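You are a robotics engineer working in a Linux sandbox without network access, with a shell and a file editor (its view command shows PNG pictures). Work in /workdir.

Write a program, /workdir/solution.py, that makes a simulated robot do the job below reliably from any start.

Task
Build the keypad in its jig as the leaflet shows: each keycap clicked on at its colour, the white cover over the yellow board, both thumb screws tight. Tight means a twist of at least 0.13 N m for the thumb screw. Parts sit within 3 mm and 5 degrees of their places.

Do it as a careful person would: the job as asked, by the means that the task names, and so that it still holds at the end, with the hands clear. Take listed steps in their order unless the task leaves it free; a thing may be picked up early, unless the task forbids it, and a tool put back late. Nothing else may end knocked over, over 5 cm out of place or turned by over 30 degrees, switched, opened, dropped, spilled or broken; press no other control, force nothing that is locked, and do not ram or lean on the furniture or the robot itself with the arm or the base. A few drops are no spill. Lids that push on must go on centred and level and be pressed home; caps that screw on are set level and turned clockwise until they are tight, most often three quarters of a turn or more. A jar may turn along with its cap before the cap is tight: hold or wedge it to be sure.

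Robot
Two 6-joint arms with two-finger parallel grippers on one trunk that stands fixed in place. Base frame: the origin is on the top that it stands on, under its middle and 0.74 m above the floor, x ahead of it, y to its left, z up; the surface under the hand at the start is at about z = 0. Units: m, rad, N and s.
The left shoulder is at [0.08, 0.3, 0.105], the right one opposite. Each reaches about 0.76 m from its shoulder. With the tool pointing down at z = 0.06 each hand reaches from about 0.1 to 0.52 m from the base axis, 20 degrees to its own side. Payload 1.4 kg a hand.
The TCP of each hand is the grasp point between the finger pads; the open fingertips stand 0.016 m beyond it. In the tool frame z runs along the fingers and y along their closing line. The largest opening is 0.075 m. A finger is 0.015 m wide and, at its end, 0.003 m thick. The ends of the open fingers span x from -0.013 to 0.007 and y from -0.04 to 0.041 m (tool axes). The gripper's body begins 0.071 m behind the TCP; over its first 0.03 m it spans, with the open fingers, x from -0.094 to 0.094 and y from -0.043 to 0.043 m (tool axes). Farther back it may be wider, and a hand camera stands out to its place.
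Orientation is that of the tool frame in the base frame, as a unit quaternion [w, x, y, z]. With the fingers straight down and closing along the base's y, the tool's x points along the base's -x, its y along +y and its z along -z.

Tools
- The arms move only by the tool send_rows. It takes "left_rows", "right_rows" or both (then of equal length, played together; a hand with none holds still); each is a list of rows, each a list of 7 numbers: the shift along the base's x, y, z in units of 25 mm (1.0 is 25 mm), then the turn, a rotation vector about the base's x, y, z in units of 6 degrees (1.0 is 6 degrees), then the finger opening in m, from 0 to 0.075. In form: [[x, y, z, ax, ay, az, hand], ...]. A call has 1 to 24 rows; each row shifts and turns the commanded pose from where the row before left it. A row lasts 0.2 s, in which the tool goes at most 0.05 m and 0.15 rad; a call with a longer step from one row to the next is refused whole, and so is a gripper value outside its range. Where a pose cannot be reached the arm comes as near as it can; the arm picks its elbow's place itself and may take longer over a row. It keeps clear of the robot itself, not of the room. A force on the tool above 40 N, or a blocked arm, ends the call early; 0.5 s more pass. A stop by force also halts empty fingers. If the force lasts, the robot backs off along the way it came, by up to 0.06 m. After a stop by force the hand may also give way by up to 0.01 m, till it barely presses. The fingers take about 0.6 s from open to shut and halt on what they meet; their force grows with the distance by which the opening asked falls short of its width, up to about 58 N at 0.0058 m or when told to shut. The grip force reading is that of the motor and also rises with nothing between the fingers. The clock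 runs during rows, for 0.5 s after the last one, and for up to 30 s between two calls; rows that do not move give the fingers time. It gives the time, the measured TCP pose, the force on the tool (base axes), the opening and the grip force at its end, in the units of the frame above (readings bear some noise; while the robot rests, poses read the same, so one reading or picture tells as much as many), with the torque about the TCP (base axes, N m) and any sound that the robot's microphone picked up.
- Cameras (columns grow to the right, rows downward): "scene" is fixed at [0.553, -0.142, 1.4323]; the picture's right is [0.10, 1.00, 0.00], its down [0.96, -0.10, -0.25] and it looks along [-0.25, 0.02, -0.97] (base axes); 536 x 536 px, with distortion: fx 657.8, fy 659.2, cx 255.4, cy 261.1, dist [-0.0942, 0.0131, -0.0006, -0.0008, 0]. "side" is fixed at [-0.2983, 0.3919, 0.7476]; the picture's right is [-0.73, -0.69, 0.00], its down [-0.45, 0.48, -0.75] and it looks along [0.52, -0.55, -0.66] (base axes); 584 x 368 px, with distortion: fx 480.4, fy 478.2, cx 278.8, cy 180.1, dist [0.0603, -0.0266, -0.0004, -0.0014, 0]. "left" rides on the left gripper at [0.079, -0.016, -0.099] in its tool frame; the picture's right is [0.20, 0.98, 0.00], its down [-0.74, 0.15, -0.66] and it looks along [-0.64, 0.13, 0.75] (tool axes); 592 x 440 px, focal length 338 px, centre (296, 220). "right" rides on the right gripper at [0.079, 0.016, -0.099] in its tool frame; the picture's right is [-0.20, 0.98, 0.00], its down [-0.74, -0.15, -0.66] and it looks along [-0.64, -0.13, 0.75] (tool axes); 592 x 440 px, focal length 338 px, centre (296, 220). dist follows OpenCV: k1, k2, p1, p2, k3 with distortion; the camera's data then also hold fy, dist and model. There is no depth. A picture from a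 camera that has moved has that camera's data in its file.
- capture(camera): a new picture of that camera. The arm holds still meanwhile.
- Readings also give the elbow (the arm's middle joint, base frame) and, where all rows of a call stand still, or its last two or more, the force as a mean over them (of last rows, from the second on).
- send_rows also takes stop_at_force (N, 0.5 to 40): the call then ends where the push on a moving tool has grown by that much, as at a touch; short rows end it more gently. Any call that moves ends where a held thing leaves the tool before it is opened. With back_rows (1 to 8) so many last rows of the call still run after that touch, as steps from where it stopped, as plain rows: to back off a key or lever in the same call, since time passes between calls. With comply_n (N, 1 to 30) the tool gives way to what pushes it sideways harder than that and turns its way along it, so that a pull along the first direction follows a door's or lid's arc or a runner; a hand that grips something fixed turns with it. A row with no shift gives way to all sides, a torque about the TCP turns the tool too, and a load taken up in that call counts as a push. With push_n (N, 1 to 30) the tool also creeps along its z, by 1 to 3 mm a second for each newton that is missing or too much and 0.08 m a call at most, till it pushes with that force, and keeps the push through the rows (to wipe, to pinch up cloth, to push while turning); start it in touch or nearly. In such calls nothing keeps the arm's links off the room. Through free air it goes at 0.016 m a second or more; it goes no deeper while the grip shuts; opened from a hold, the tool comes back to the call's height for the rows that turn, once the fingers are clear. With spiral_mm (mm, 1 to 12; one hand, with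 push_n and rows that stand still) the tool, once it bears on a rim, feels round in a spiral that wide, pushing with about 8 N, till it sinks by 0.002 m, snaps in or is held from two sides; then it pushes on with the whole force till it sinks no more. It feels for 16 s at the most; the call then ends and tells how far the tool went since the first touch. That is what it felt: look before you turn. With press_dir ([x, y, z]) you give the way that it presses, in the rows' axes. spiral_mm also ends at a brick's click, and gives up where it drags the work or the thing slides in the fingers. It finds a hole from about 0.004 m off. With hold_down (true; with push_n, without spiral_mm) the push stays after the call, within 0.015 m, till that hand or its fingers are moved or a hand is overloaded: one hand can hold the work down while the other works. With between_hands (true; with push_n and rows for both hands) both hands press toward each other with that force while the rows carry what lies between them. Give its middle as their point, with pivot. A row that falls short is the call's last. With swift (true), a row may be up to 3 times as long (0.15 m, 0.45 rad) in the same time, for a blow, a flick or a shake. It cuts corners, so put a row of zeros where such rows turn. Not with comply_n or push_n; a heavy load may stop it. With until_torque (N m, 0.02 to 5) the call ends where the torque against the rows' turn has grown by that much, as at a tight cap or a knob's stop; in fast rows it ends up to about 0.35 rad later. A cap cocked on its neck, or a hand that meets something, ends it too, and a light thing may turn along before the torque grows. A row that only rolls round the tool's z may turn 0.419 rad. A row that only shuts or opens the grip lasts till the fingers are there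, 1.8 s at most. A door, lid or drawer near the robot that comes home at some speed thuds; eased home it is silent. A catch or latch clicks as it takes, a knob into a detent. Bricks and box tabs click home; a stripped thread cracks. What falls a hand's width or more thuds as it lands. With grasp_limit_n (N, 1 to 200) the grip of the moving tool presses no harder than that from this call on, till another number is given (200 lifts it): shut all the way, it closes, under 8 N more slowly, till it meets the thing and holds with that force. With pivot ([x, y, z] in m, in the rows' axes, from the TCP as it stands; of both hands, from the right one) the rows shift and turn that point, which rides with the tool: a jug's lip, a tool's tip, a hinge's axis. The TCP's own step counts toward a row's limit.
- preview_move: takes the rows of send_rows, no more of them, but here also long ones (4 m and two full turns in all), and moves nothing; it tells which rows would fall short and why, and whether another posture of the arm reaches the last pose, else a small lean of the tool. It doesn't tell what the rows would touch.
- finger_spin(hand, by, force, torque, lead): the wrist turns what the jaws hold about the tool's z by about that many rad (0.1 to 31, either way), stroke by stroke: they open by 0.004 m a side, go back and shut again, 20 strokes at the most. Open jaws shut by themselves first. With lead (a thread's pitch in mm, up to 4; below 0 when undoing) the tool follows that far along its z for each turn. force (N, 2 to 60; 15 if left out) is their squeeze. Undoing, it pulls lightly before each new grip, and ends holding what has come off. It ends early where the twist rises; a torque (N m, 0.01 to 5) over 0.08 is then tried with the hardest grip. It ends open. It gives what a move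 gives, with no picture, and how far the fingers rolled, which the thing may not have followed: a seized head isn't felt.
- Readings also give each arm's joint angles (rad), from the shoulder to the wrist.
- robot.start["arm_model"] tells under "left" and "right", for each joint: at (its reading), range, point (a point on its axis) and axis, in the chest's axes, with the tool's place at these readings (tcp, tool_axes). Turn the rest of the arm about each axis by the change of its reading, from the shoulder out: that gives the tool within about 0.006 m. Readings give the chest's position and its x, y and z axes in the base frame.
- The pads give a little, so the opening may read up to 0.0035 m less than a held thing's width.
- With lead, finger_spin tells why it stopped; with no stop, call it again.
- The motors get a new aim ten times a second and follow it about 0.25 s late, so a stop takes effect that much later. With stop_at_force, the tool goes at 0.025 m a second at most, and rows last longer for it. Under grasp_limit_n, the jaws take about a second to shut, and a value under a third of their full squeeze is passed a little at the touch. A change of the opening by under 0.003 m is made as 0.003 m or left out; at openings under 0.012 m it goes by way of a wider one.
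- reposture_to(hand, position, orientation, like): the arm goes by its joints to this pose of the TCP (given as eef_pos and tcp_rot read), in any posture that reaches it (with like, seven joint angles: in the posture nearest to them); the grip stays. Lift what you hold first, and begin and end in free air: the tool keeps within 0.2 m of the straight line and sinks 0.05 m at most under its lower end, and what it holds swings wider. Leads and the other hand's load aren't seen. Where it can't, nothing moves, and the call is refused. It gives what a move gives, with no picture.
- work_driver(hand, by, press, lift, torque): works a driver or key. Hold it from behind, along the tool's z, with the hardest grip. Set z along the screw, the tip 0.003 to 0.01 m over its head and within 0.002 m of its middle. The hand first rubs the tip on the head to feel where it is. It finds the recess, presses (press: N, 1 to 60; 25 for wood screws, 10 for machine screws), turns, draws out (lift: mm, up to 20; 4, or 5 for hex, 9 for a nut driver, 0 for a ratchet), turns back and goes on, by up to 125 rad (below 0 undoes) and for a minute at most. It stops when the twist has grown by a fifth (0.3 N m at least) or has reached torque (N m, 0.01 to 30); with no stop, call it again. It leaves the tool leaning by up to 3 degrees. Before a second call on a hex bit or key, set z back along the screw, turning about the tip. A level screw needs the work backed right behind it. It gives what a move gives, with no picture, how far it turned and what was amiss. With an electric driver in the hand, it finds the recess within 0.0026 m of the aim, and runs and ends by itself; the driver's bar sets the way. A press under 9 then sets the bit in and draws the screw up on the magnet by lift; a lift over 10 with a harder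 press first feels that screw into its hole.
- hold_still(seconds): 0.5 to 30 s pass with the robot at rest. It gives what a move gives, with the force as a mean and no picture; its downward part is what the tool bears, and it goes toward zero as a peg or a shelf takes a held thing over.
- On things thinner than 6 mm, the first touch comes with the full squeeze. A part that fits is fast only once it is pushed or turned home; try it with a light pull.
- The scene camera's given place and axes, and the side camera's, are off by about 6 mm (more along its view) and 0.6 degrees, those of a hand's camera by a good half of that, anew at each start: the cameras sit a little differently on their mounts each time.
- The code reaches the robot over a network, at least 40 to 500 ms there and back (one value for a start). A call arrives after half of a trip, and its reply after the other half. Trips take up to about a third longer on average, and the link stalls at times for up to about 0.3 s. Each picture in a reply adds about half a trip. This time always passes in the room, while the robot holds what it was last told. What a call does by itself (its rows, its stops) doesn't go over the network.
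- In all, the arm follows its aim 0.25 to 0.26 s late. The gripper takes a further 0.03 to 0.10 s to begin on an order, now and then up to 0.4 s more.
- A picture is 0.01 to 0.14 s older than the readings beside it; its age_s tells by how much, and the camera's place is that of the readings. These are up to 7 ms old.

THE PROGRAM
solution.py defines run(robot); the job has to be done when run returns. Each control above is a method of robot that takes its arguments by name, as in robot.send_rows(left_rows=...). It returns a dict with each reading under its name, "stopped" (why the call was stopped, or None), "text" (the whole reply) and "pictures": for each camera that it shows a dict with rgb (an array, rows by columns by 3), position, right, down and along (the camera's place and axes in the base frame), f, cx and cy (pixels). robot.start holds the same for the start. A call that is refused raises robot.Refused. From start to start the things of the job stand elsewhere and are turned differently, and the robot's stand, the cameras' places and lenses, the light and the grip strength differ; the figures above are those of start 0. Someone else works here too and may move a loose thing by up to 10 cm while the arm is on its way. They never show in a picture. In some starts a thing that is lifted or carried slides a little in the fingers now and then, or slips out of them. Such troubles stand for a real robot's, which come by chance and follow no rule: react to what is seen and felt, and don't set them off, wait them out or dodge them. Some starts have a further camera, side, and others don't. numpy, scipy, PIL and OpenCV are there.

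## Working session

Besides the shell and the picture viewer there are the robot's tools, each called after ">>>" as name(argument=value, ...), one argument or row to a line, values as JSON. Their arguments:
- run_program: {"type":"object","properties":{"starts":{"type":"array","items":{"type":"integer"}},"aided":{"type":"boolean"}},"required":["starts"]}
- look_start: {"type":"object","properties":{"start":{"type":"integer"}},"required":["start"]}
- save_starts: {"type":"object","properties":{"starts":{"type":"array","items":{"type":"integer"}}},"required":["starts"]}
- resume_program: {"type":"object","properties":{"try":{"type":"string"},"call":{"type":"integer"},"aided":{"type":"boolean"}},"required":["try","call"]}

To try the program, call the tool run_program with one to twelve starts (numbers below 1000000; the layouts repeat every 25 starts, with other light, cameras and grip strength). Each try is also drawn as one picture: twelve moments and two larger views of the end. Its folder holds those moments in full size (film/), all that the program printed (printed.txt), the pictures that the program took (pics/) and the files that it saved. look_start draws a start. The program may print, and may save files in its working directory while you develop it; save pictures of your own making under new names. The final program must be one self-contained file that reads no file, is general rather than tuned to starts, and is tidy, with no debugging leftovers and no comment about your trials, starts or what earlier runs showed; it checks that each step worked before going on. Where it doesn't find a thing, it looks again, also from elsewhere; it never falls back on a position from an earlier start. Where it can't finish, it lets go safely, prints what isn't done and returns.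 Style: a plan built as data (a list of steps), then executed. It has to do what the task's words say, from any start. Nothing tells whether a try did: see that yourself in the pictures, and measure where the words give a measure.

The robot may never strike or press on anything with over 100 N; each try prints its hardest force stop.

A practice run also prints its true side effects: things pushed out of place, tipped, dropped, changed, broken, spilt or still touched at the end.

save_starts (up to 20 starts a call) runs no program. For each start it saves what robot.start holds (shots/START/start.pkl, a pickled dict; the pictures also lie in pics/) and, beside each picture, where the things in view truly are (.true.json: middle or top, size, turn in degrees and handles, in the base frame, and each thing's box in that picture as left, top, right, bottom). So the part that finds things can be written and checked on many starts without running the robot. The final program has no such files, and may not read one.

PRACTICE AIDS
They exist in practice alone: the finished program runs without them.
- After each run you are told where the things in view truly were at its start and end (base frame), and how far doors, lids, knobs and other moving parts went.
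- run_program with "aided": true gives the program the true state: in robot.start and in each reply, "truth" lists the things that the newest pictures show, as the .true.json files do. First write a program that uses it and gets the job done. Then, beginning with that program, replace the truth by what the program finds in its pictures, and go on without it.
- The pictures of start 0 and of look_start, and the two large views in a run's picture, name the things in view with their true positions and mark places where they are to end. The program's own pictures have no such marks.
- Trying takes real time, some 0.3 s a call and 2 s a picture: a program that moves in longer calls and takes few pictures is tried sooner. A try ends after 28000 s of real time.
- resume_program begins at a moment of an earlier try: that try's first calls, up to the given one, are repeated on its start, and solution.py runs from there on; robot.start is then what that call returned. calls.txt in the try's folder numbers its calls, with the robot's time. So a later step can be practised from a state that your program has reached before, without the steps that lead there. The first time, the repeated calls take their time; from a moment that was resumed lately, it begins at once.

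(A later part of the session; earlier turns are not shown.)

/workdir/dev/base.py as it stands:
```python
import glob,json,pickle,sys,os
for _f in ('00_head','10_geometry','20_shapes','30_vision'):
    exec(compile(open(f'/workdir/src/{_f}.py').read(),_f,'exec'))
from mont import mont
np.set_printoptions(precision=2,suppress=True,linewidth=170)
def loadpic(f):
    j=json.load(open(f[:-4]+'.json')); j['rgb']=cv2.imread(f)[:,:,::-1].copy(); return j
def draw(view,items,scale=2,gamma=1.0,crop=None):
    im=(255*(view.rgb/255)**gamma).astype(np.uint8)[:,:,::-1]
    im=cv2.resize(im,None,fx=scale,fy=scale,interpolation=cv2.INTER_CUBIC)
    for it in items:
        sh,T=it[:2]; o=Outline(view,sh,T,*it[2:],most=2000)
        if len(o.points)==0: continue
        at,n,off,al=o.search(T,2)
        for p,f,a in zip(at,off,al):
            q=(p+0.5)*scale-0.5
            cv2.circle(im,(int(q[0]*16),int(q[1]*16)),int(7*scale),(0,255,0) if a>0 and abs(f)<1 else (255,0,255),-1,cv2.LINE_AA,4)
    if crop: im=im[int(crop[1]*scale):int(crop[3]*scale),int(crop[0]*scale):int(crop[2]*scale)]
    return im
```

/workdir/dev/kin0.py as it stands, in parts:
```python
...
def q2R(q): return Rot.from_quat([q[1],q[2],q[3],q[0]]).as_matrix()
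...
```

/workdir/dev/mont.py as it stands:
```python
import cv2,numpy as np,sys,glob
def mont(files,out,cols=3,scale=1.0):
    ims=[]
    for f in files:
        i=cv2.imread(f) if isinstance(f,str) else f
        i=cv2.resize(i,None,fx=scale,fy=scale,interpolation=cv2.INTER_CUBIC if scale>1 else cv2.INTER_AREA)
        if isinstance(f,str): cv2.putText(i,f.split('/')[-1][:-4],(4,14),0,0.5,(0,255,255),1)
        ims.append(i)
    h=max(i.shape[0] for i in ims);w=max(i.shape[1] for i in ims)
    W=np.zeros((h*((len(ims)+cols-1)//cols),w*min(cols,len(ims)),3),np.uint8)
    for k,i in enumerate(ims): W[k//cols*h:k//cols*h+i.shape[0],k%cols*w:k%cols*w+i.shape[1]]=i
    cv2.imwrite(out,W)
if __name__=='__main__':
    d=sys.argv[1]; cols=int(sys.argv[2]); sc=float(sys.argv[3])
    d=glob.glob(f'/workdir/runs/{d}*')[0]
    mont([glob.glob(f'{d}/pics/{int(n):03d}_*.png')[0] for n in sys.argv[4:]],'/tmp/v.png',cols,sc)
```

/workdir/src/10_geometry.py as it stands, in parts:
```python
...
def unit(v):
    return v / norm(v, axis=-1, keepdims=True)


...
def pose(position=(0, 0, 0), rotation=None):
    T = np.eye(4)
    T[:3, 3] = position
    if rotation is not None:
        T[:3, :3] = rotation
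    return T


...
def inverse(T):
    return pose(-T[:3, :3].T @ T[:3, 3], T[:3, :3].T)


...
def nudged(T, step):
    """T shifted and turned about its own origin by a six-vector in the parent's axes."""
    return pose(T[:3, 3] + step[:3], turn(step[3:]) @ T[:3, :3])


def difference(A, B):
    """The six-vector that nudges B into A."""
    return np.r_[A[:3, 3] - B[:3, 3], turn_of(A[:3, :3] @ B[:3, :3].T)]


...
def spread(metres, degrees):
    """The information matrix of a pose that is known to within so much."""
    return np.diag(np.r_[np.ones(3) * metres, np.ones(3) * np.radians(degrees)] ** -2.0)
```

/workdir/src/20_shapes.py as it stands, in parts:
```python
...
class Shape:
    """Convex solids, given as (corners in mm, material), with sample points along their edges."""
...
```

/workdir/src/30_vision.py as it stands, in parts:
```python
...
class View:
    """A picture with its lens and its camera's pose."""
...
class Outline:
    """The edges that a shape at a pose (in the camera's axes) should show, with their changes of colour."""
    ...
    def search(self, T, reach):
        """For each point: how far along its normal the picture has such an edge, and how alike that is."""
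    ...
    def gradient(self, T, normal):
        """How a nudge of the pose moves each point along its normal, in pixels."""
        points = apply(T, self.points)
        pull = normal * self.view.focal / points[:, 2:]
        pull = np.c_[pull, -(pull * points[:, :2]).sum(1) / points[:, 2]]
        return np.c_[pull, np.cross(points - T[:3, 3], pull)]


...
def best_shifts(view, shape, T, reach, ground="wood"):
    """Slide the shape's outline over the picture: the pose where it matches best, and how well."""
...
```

View /tmp/v.png

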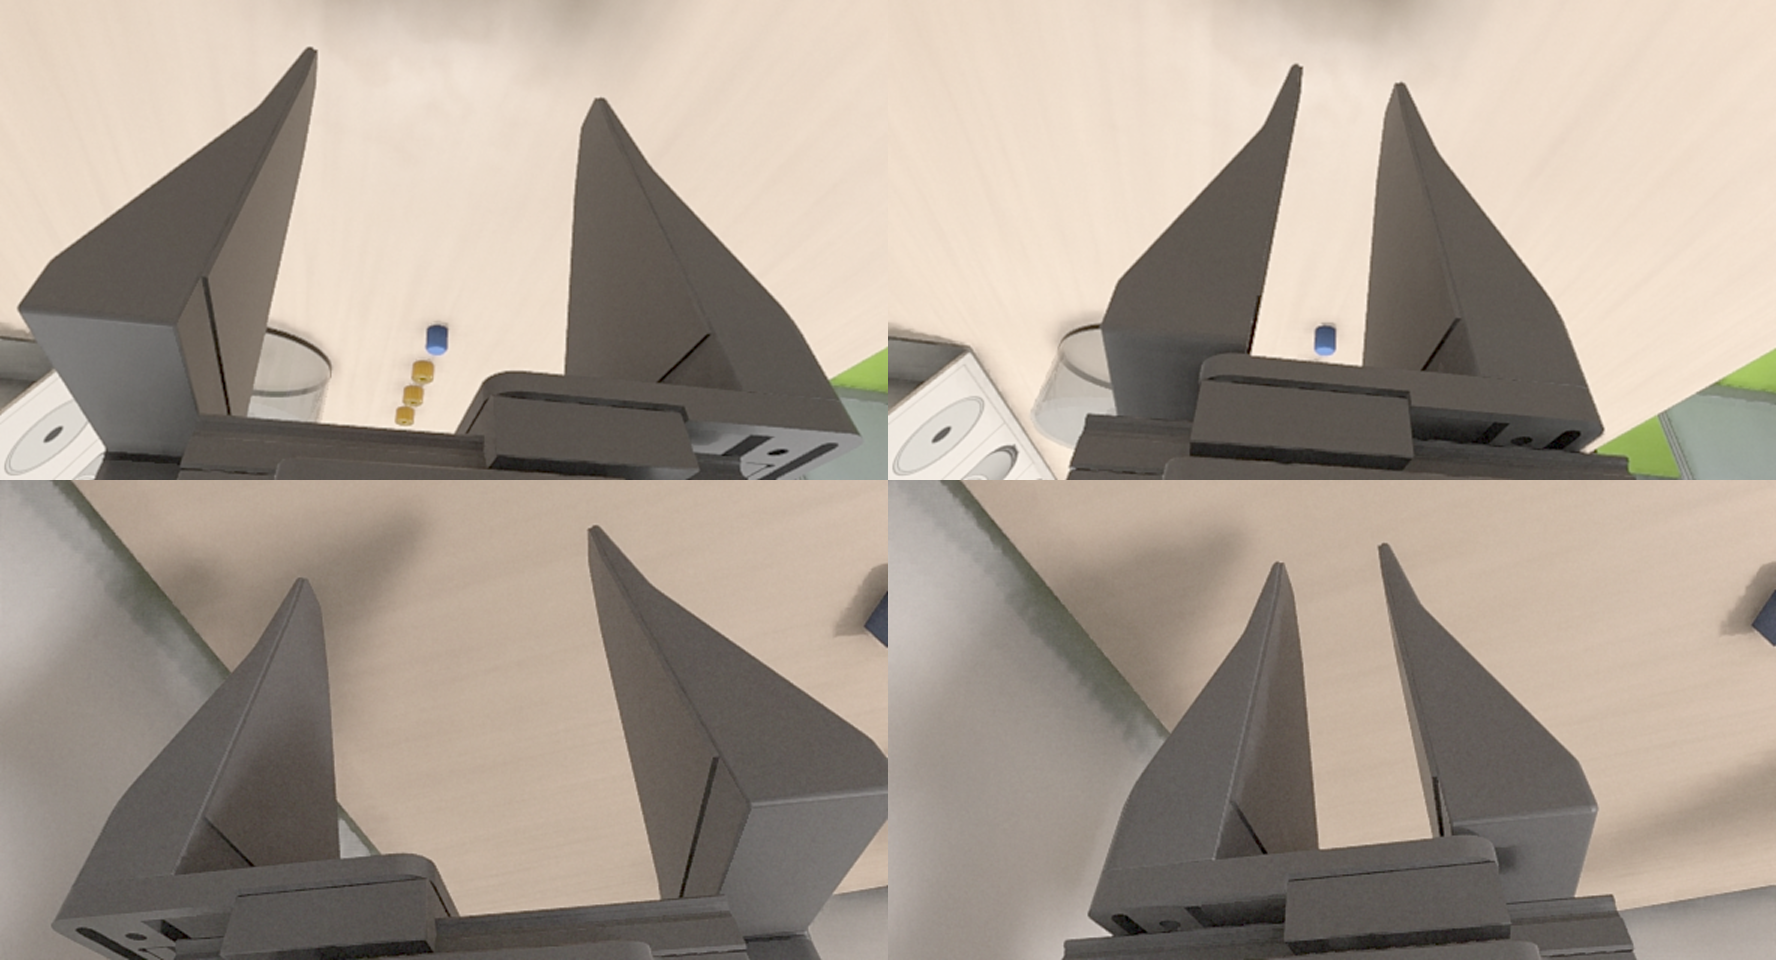

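```bash
cd /workdir; cat > /tmp/t5.py <<'E'
import sys; sys.path.insert(0,'/workdir/dev')
from base import *
from kin0 import q2R
log=pickle.load(open('runs/007_start0/log.pkl','rb'))[-8:]; f=sorted(glob.glob('runs/007*/pics/*.png'))[-8:]
def mount(l,f):
    h=l['cam']; rd=l['read']; return inverse(pose(rd[h+'_eef_pos'],q2R(rd[h+'_tcp_rot'])))@View(loadpic(f)).T
print([l['read'][l['cam']+'_width'] for l in log])
def tri(M,a,b,s):
    A=[];B=[]
    for p,w in((a,0.075),(b,0.025)):
        u=(np.array(p)+0.5)/1.5+[0,120]; d=unit(M[:3,:3]@np.r_[(u-[296,220])/337.7,1]); Q=np.eye(3)-np.outer(d,d); A.append(Q); B.append(Q@(M[:3,3]-[0,s*w/2,0]))
    return np.linalg.lstsq(np.vstack(A),np.concatenate(B),rcond=None)[0]*1e3
M=mount(log[0],f[0])
for n,a,b,s in [('tipA',(309,47),(408,64),-1),('kneeA',(258,107),(374,131),-1),('shA',(52,260),(228,285),-1),('sh2A',(19,307),(213,325),-1),('inA',(175,324),(362,337),-1),('tipB',(600,98),(511,83),1),('farB',(581,126),(497,112),1),('kneeB',(652,168),(550,151),1),('shB',(798,322),(664,300),1),('railB',(860,435),(715,430),1),('rail2',(490,375),(320,355),1)]: print(n,tri(M,a,b,s))
u=(np.array([565,372])+0.5)/1.5+[0,120]; d=M[:3,:3]@np.r_[(u-[296,220])/337.7,1]; print((M[:3,3]+d*(0.0375-M[1,3])/d[1])*1e3)
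M=mount(log[4],f[4])
for n,a,b,s in [('tipA',(595,46),(497,63),1),('kneeA',(652,107),(536,130),1),('tipB',(302,98),(391,82),-1),('farB',(320,127),(406,112),-1),('kneeB',(252,168),(356,151),-1),('shB',(118,322),(252,298),-1)]: print(n,tri(M,a,b,s))
E
python3 /tmp/t5.py
```

```text
[0.0748, 0.0496, 0.0246, 0.0, 0.075, 0.05, 0.025, 0.0]
tipA [ 9.43  1.59 11.93]
kneeA [  7.62  -4.22 -13.48]
shA [  7.63 -22.28 -55.43]
sh2A [  8.06 -22.14 -62.81]
inA [ 10.73  -1.29 -64.11]
tipB [ 9.3   4.12 11.89]
farB [-2.    3.58 13.62]
kneeB [  9.57  10.4  -14.37]
shB [ 13.72  22.02 -54.11]
railB [  8.57  26.82 -70.9 ]
rail2 [  7.42 -31.75 -65.55]
[-34.44  37.5  -43.28]
tipA [ 8.79  3.19 15.12]
kneeA [  7.11   9.35 -11.35]
tipB [ 9.46 -0.07 14.  ]
farB [-0.27  1.58 13.  ]
kneeB [ 10.57  -5.68 -13.72]
shB [ 13.12 -17.78 -51.86]
```

```bash
cd /workdir; cat > /tmp/t6.py <<'E'
import sys; sys.path.insert(0,'/workdir/dev')
from base import *
from kin0 import q2R
p=dict(xa0=7,xb0=-2.5,t0=2.5,z0=16,xa1=7,xb1=-18,t1=7.3,z1=-10.5,xa2=7,xb2=-41,t2=20,z2=-51,g0=0,g1=0,g2=0)
def fingers(p,w):
    S=[]
    for s in(-1,1):
        ring=lambda i:[(x,s*(w/2+y),p[f'z{i}']) for x,y in((p[f'xa{i}'],p[f'g{i}']),(p[f'xb{i}'],p[f'g{i}']),(p[f'xa{i}']-0.01,p[f't{i}']),(p[f'xb{i}']+3*i+0.3,p[f't{i}']))]
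        S+=[(np.array(ring(0)+ring(1)),'finger'),(np.array(ring(1)+ring(2)),'finger')]
    return S
def mount(rd,h,v): return inverse(pose(rd[h+'_eef_pos'],q2R(rd[h+'_tcp_rot'])))@v.T
G=[]
log=pickle.load(open('runs/007_start0/log.pkl','rb'))[-8:]; f=sorted(glob.glob('runs/007*/pics/*.png'))[-8:]
for k in(0,4):
    vs=[(View(loadpic(f[i])),log[i]['read'][log[i]['cam']+'_width']*1e3) for i in range(k,k+4)]
    G.append(dict(vs=vs,T0=inverse(mount(log[k]['read'],log[k]['cam'],vs[0][0])),h=log[k]['cam']))
for i in range(1,25):
    st=pickle.load(open(f'shots/{i}/start.pkl','rb'))
    for h in('left','right'):
        v=View(st['pictures'][h]); G.append(dict(vs=[(v,st[h+'_width']*1e3)],T0=inverse(mount(st,h,v)),h=h))
sh=Shape(fingers(p,75),1.5)
for g in G:
    for v,w in g['vs']: v.free[330:]=0
    T,s=best_shifts(g['vs'][0][0],sh,g['T0'],24); T=pose(T[:3,3],g['T0'][:3,:3]); g['T']=fit(g['vs'][0][0],sh,T,spread(0.01,0.5),reaches=(12,10,8,6,4,3,2)).T
free=[n for n in p if n not in('xa0','z0','g0')]
for it,reach in enumerate([6,5,4,3,3,2,2,2,2,2]):
    H=np.eye(len(free))*0.5; gr=np.zeros(len(free)); sc=[]
    for g in G:
        A=spread(0.004,0.4); a=A@difference(g['T0'],g['T']); B=np.zeros((6,len(free)))
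        for v,w in g['vs']:
            sh=Shape(fingers(p,w),1.5); D=[]
            for n in free:
                q=dict(p);q[n]+=0.01; dV=(np.vstack([c for c,_ in fingers(q,w)])*MM-sh.corners)/0.01
                D.append(dV[sh.ends[:,0]]*(1-sh.share)+dV[sh.ends[:,1]]*sh.share)
            D=np.array(D); T=g['T']; ol=Outline(v,sh,T); at,n,off,al=ol.search(T,reach); J=ol.gradient(T,n); Jp=np.einsum('kni,ni->nk',D[:,ol.index]@T[:3,:3].T,J[:,:3])
            wt=al/(1+(off/(reach/2.5))**2)**2*(norm(ol.change,axis=1)>0.3); A=A+J.T@(J*wt[:,None]); B+=J.T@(Jp*wt[:,None]); a+=J.T@(wt*off); H+=Jp.T@(Jp*wt[:,None]); gr+=Jp.T@(wt*off); sc.append(((al>0)&(abs(off)<1))[norm(ol.change,axis=1)>0.3].mean())
        H-=B.T@np.linalg.solve(A,B); gr-=B.T@np.linalg.solve(A,a); g['s']=(A,a,B)
    d=np.linalg.solve(H,gr)
    for n,x in zip(free,d): p[n]=round(p[n]+float(x),2)
    for g in G: A,a,B=g['s']; g['T']=nudged(g['T'],np.linalg.solve(A,a-B@d))
print(p,np.round(sc,1))
for h in('left','right'):
    D=np.array([difference(inverse(g['T']),inverse(g['T0'])) for g in G if g['h']==h]); print(h,'first',D[0,:3]*1e3,np.degrees(D[0,3:]),'mean',D[:,:3].mean(0)*1e3,np.degrees(D[:,3:].mean(0)),'sd',D[:,:3].std(0)*1e3,np.degrees(D[:,3:].std(0)))
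    M=np.array([inverse(g['T0']) for g in G if g['h']==h]); print(M.mean(0).round(4).tolist(),M.std(0)[:3,3]*1e3)
pickle.dump({g['h']:inverse(g['T'])for g in G[:2]},open('/tmp/mounts.pkl','wb'))
mont([draw(g['vs'][k][0],[(Shape(fingers(p,g['vs'][k][1]),1.5),g['T'])],2,0.7,(100,130,500,340)) for g in G[:2] for k in(0,2)],'/tmp/v.png',2)
E
python3 /tmp/t6.py
```

```text
{'xa0': 7, 'xb0': -4.29, 't0': 2.96, 'z0': 16, 'xa1': 4.08, 'xb1': -20.02, 't1': 7.49, 'z1': -1.34, 'xa2': 7.49, 'xb2': -58.58, 't2': 19.94, 'z2': -42.21, 'g0': 0, 'g1': 0.26, 'g2': 3.3} [0.7 0.7 0.7 0.  0.7 0.7 0.7 0.  0.8 0.7 0.8 0.8 0.8 0.7 0.7 0.7 0.7 0.7 0.7 0.8 0.7 0.7 0.7 0.7 0.7 0.7 0.8 0.8 0.7 0.8 0.7 0.8 0.7 0.7 0.8 0.7 0.7 0.8 0.6 0.8 0.7 0.7
 0.7 0.8 0.8 0.7 0.8 0.7 0.7 0.8 0.7 0.7 0.7 0.8 0.7 0.7]
left first [-1.96 -3.56  3.16] [-0.2   0.09  0.15] mean [ 0.49 -0.15  1.98] [-0.03 -0.05  0.08] sd [2.49 2.43 3.19] [0.16 0.12 0.14]
[[0.2027, -0.7387, -0.6428, 0.0791], [0.9792, 0.153, 0.1329, -0.0163], [0.0002, -0.6564, 0.7544, -0.1002], [0.0, 0.0, 0.0, 1.0]] [0.26 0.3  0.2 ]
right first [-2.01 -0.8   1.9 ] [ 0.11 -0.12  0.02] mean [1.06 0.32 1.27] [ 0.14 -0.02 -0.07] sd [3.08 2.12 3.69] [0.16 0.1  0.13]
[[-0.2034, -0.7385, -0.6429, 0.079], [0.9791, -0.1535, -0.1334, 0.0162], [-0.0002, -0.6566, 0.7543, -0.0989], [0.0, 0.0, 0.0, 1.0]] [0.77 0.62 0.44]
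```

View /tmp/v.png

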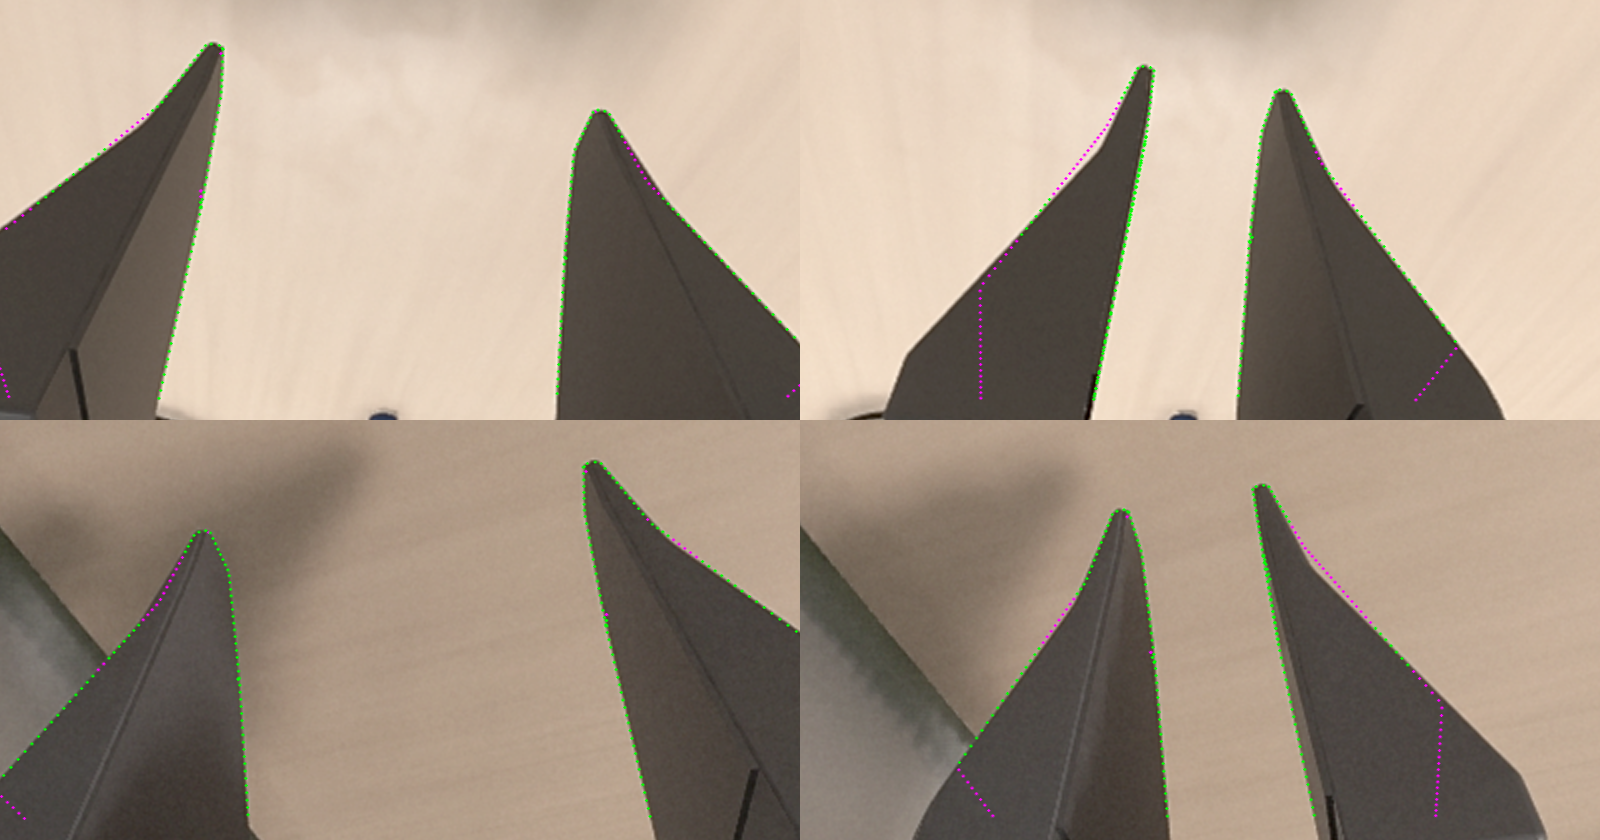

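```bash
cd /workdir; sed -i "s/(p\[f'xb{i}'\]+3\*i+0.3,p\[f't{i}'\])/(p[f'xb{i}']+0.3,p[f'g{i}']+2)/; s/for k in(0,2)\]/for k in(1,3)]/; s/if n not in('xa0','z0','g0')/if n not in('xa0','z0','g0','z2','g1','g2','xa1')/" /tmp/t6.py; python3 /tmp/t6.py
```

```text
{'xa0': 7, 'xb0': -0.38, 't0': 2.63, 'z0': 16, 'xa1': 7, 'xb1': -20.56, 't1': 5.95, 'z1': -8.34, 'xa2': 12.13, 'xb2': -45.48, 't2': 17.11, 'z2': -51, 'g0': 0, 'g1': 0, 'g2': 0} [0.6 0.6 0.4 0.1 0.6 0.5 0.5 0.1 0.7 0.6 0.6 0.7 0.6 0.6 0.6 0.6 0.6 0.6 0.6 0.7 0.6 0.6 0.6 0.6 0.6 0.6 0.7 0.6 0.7 0.6 0.6 0.6 0.6 0.6 0.7 0.6 0.6 0.7 0.5 0.6 0.6 0.6
 0.6 0.6 0.7 0.6 0.6 0.6 0.6 0.6 0.6 0.6 0.6 0.6 0.6 0.6]
left first [-1.91 -2.27 -1.34] [ 0.62  0.12 -0.08] mean [ 0.8   0.28 -2.32] [ 0.48 -0.11 -0.29] sd [2.33 2.31 3.19] [0.17 0.14 0.09]
[[0.2027, -0.7387, -0.6428, 0.0791], [0.9792, 0.153, 0.1329, -0.0163], [0.0002, -0.6564, 0.7544, -0.1002], [0.0, 0.0, 0.0, 1.0]] [0.26 0.3  0.2 ]
right first [-1.71 -2.74 -2.44] [-0.74 -0.17 -0.15] mean [ 1.36 -0.22 -3.  ] [-0.37 -0.08  0.25] sd [2.93 2.07 3.69] [0.2  0.1  0.12]
[[-0.2034, -0.7385, -0.6429, 0.079], [0.9791, -0.1535, -0.1334, 0.0162], [-0.0002, -0.6566, 0.7543, -0.0989], [0.0, 0.0, 0.0, 1.0]] [0.77 0.62 0.44]
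```

View /tmp/v.png

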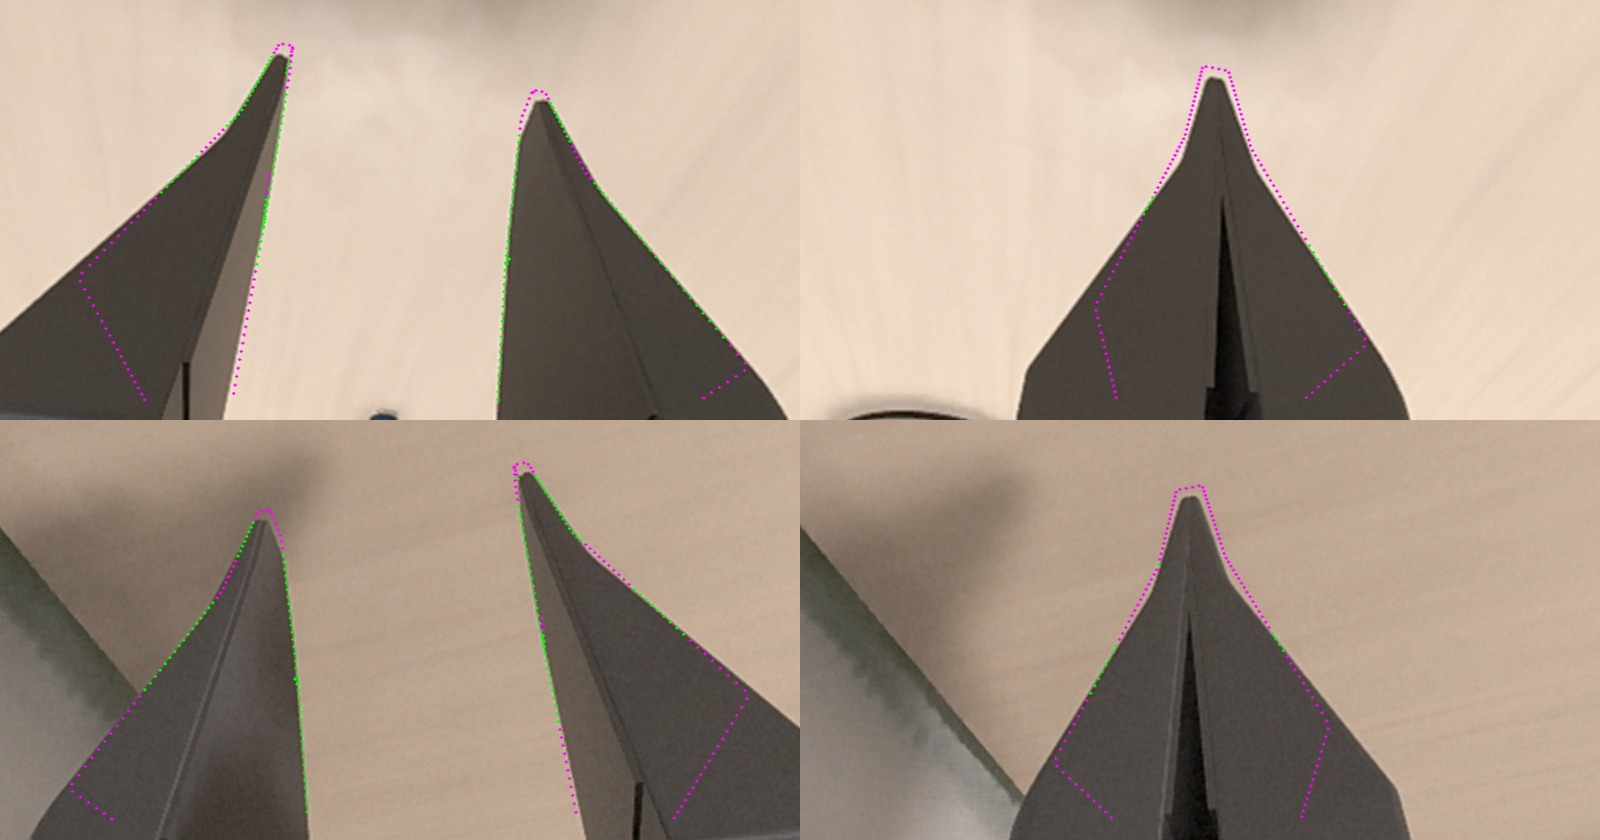

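```bash
cd /workdir && ls -la . src dev runs 2>/dev/null | head -100
```

```text
.:
total 44
drwxr-xr-x  8 agent agent 4096 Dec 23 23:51 .
drwxr-xr-x 22 root  root  4096 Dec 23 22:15 ..
drwxr-xr-x  2 agent agent 4096 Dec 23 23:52 dev
drwxr-xr-x  2 agent agent 4096 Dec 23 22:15 pics
drwxr-xr-x  7 agent agent 4096 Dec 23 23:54 runs
drwxr-xr-x 27 agent agent 4096 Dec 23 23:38 shots
-rw-r--r--  1 agent agent 4599 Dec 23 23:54 solution.py
drwxr-xr-x  2 agent agent 4096 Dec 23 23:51 src
drwxr-xr-x  3 agent agent 4096 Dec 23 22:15 start0

dev:
total 32
drwxr-xr-x 2 agent agent 4096 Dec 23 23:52 .
drwxr-xr-x 8 agent agent 4096 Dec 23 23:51 ..
-rw-r--r-- 1 agent agent 2031 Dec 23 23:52 ba.py
-rw-r--r-- 1 agent agent  997 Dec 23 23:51 base.py
-rw-r--r-- 1 agent agent 1633 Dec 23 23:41 expl_head.py
-rw-r--r-- 1 agent agent 1520 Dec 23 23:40 kin0.py
-rw-r--r-- 1 agent agent 3310 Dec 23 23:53 models.py
-rw-r--r-- 1 agent agent  871 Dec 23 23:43 mont.py

runs:
total 28
drwxr-xr-x 7 agent agent 4096 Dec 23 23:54 .
drwxr-xr-x 8 agent agent 4096 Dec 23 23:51 ..
drwxr-xr-x 3 agent agent 4096 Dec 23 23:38 003_start3
drwxr-xr-x 4 agent agent 4096 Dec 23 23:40 004_start0
drwxr-xr-x 4 agent agent 4096 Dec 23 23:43 005_start0
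drwxr-xr-x 4 agent agent 4096 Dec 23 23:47 006_start0
drwxr-xr-x 4 agent agent 4096 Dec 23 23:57 007_start0

src:
total 36
drwxr-xr-x 2 agent agent 4096 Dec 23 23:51 .
drwxr-xr-x 8 agent agent 4096 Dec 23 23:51 ..
-rw-r--r-- 1 agent agent  148 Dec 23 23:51 00_head.py
-rw-r--r-- 1 agent agent 1565 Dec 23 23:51 10_geometry.py
-rw-r--r-- 1 agent agent 4163 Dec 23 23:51 20_shapes.py
-rw-r--r-- 1 agent agent 8365 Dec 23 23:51 30_vision.py
```

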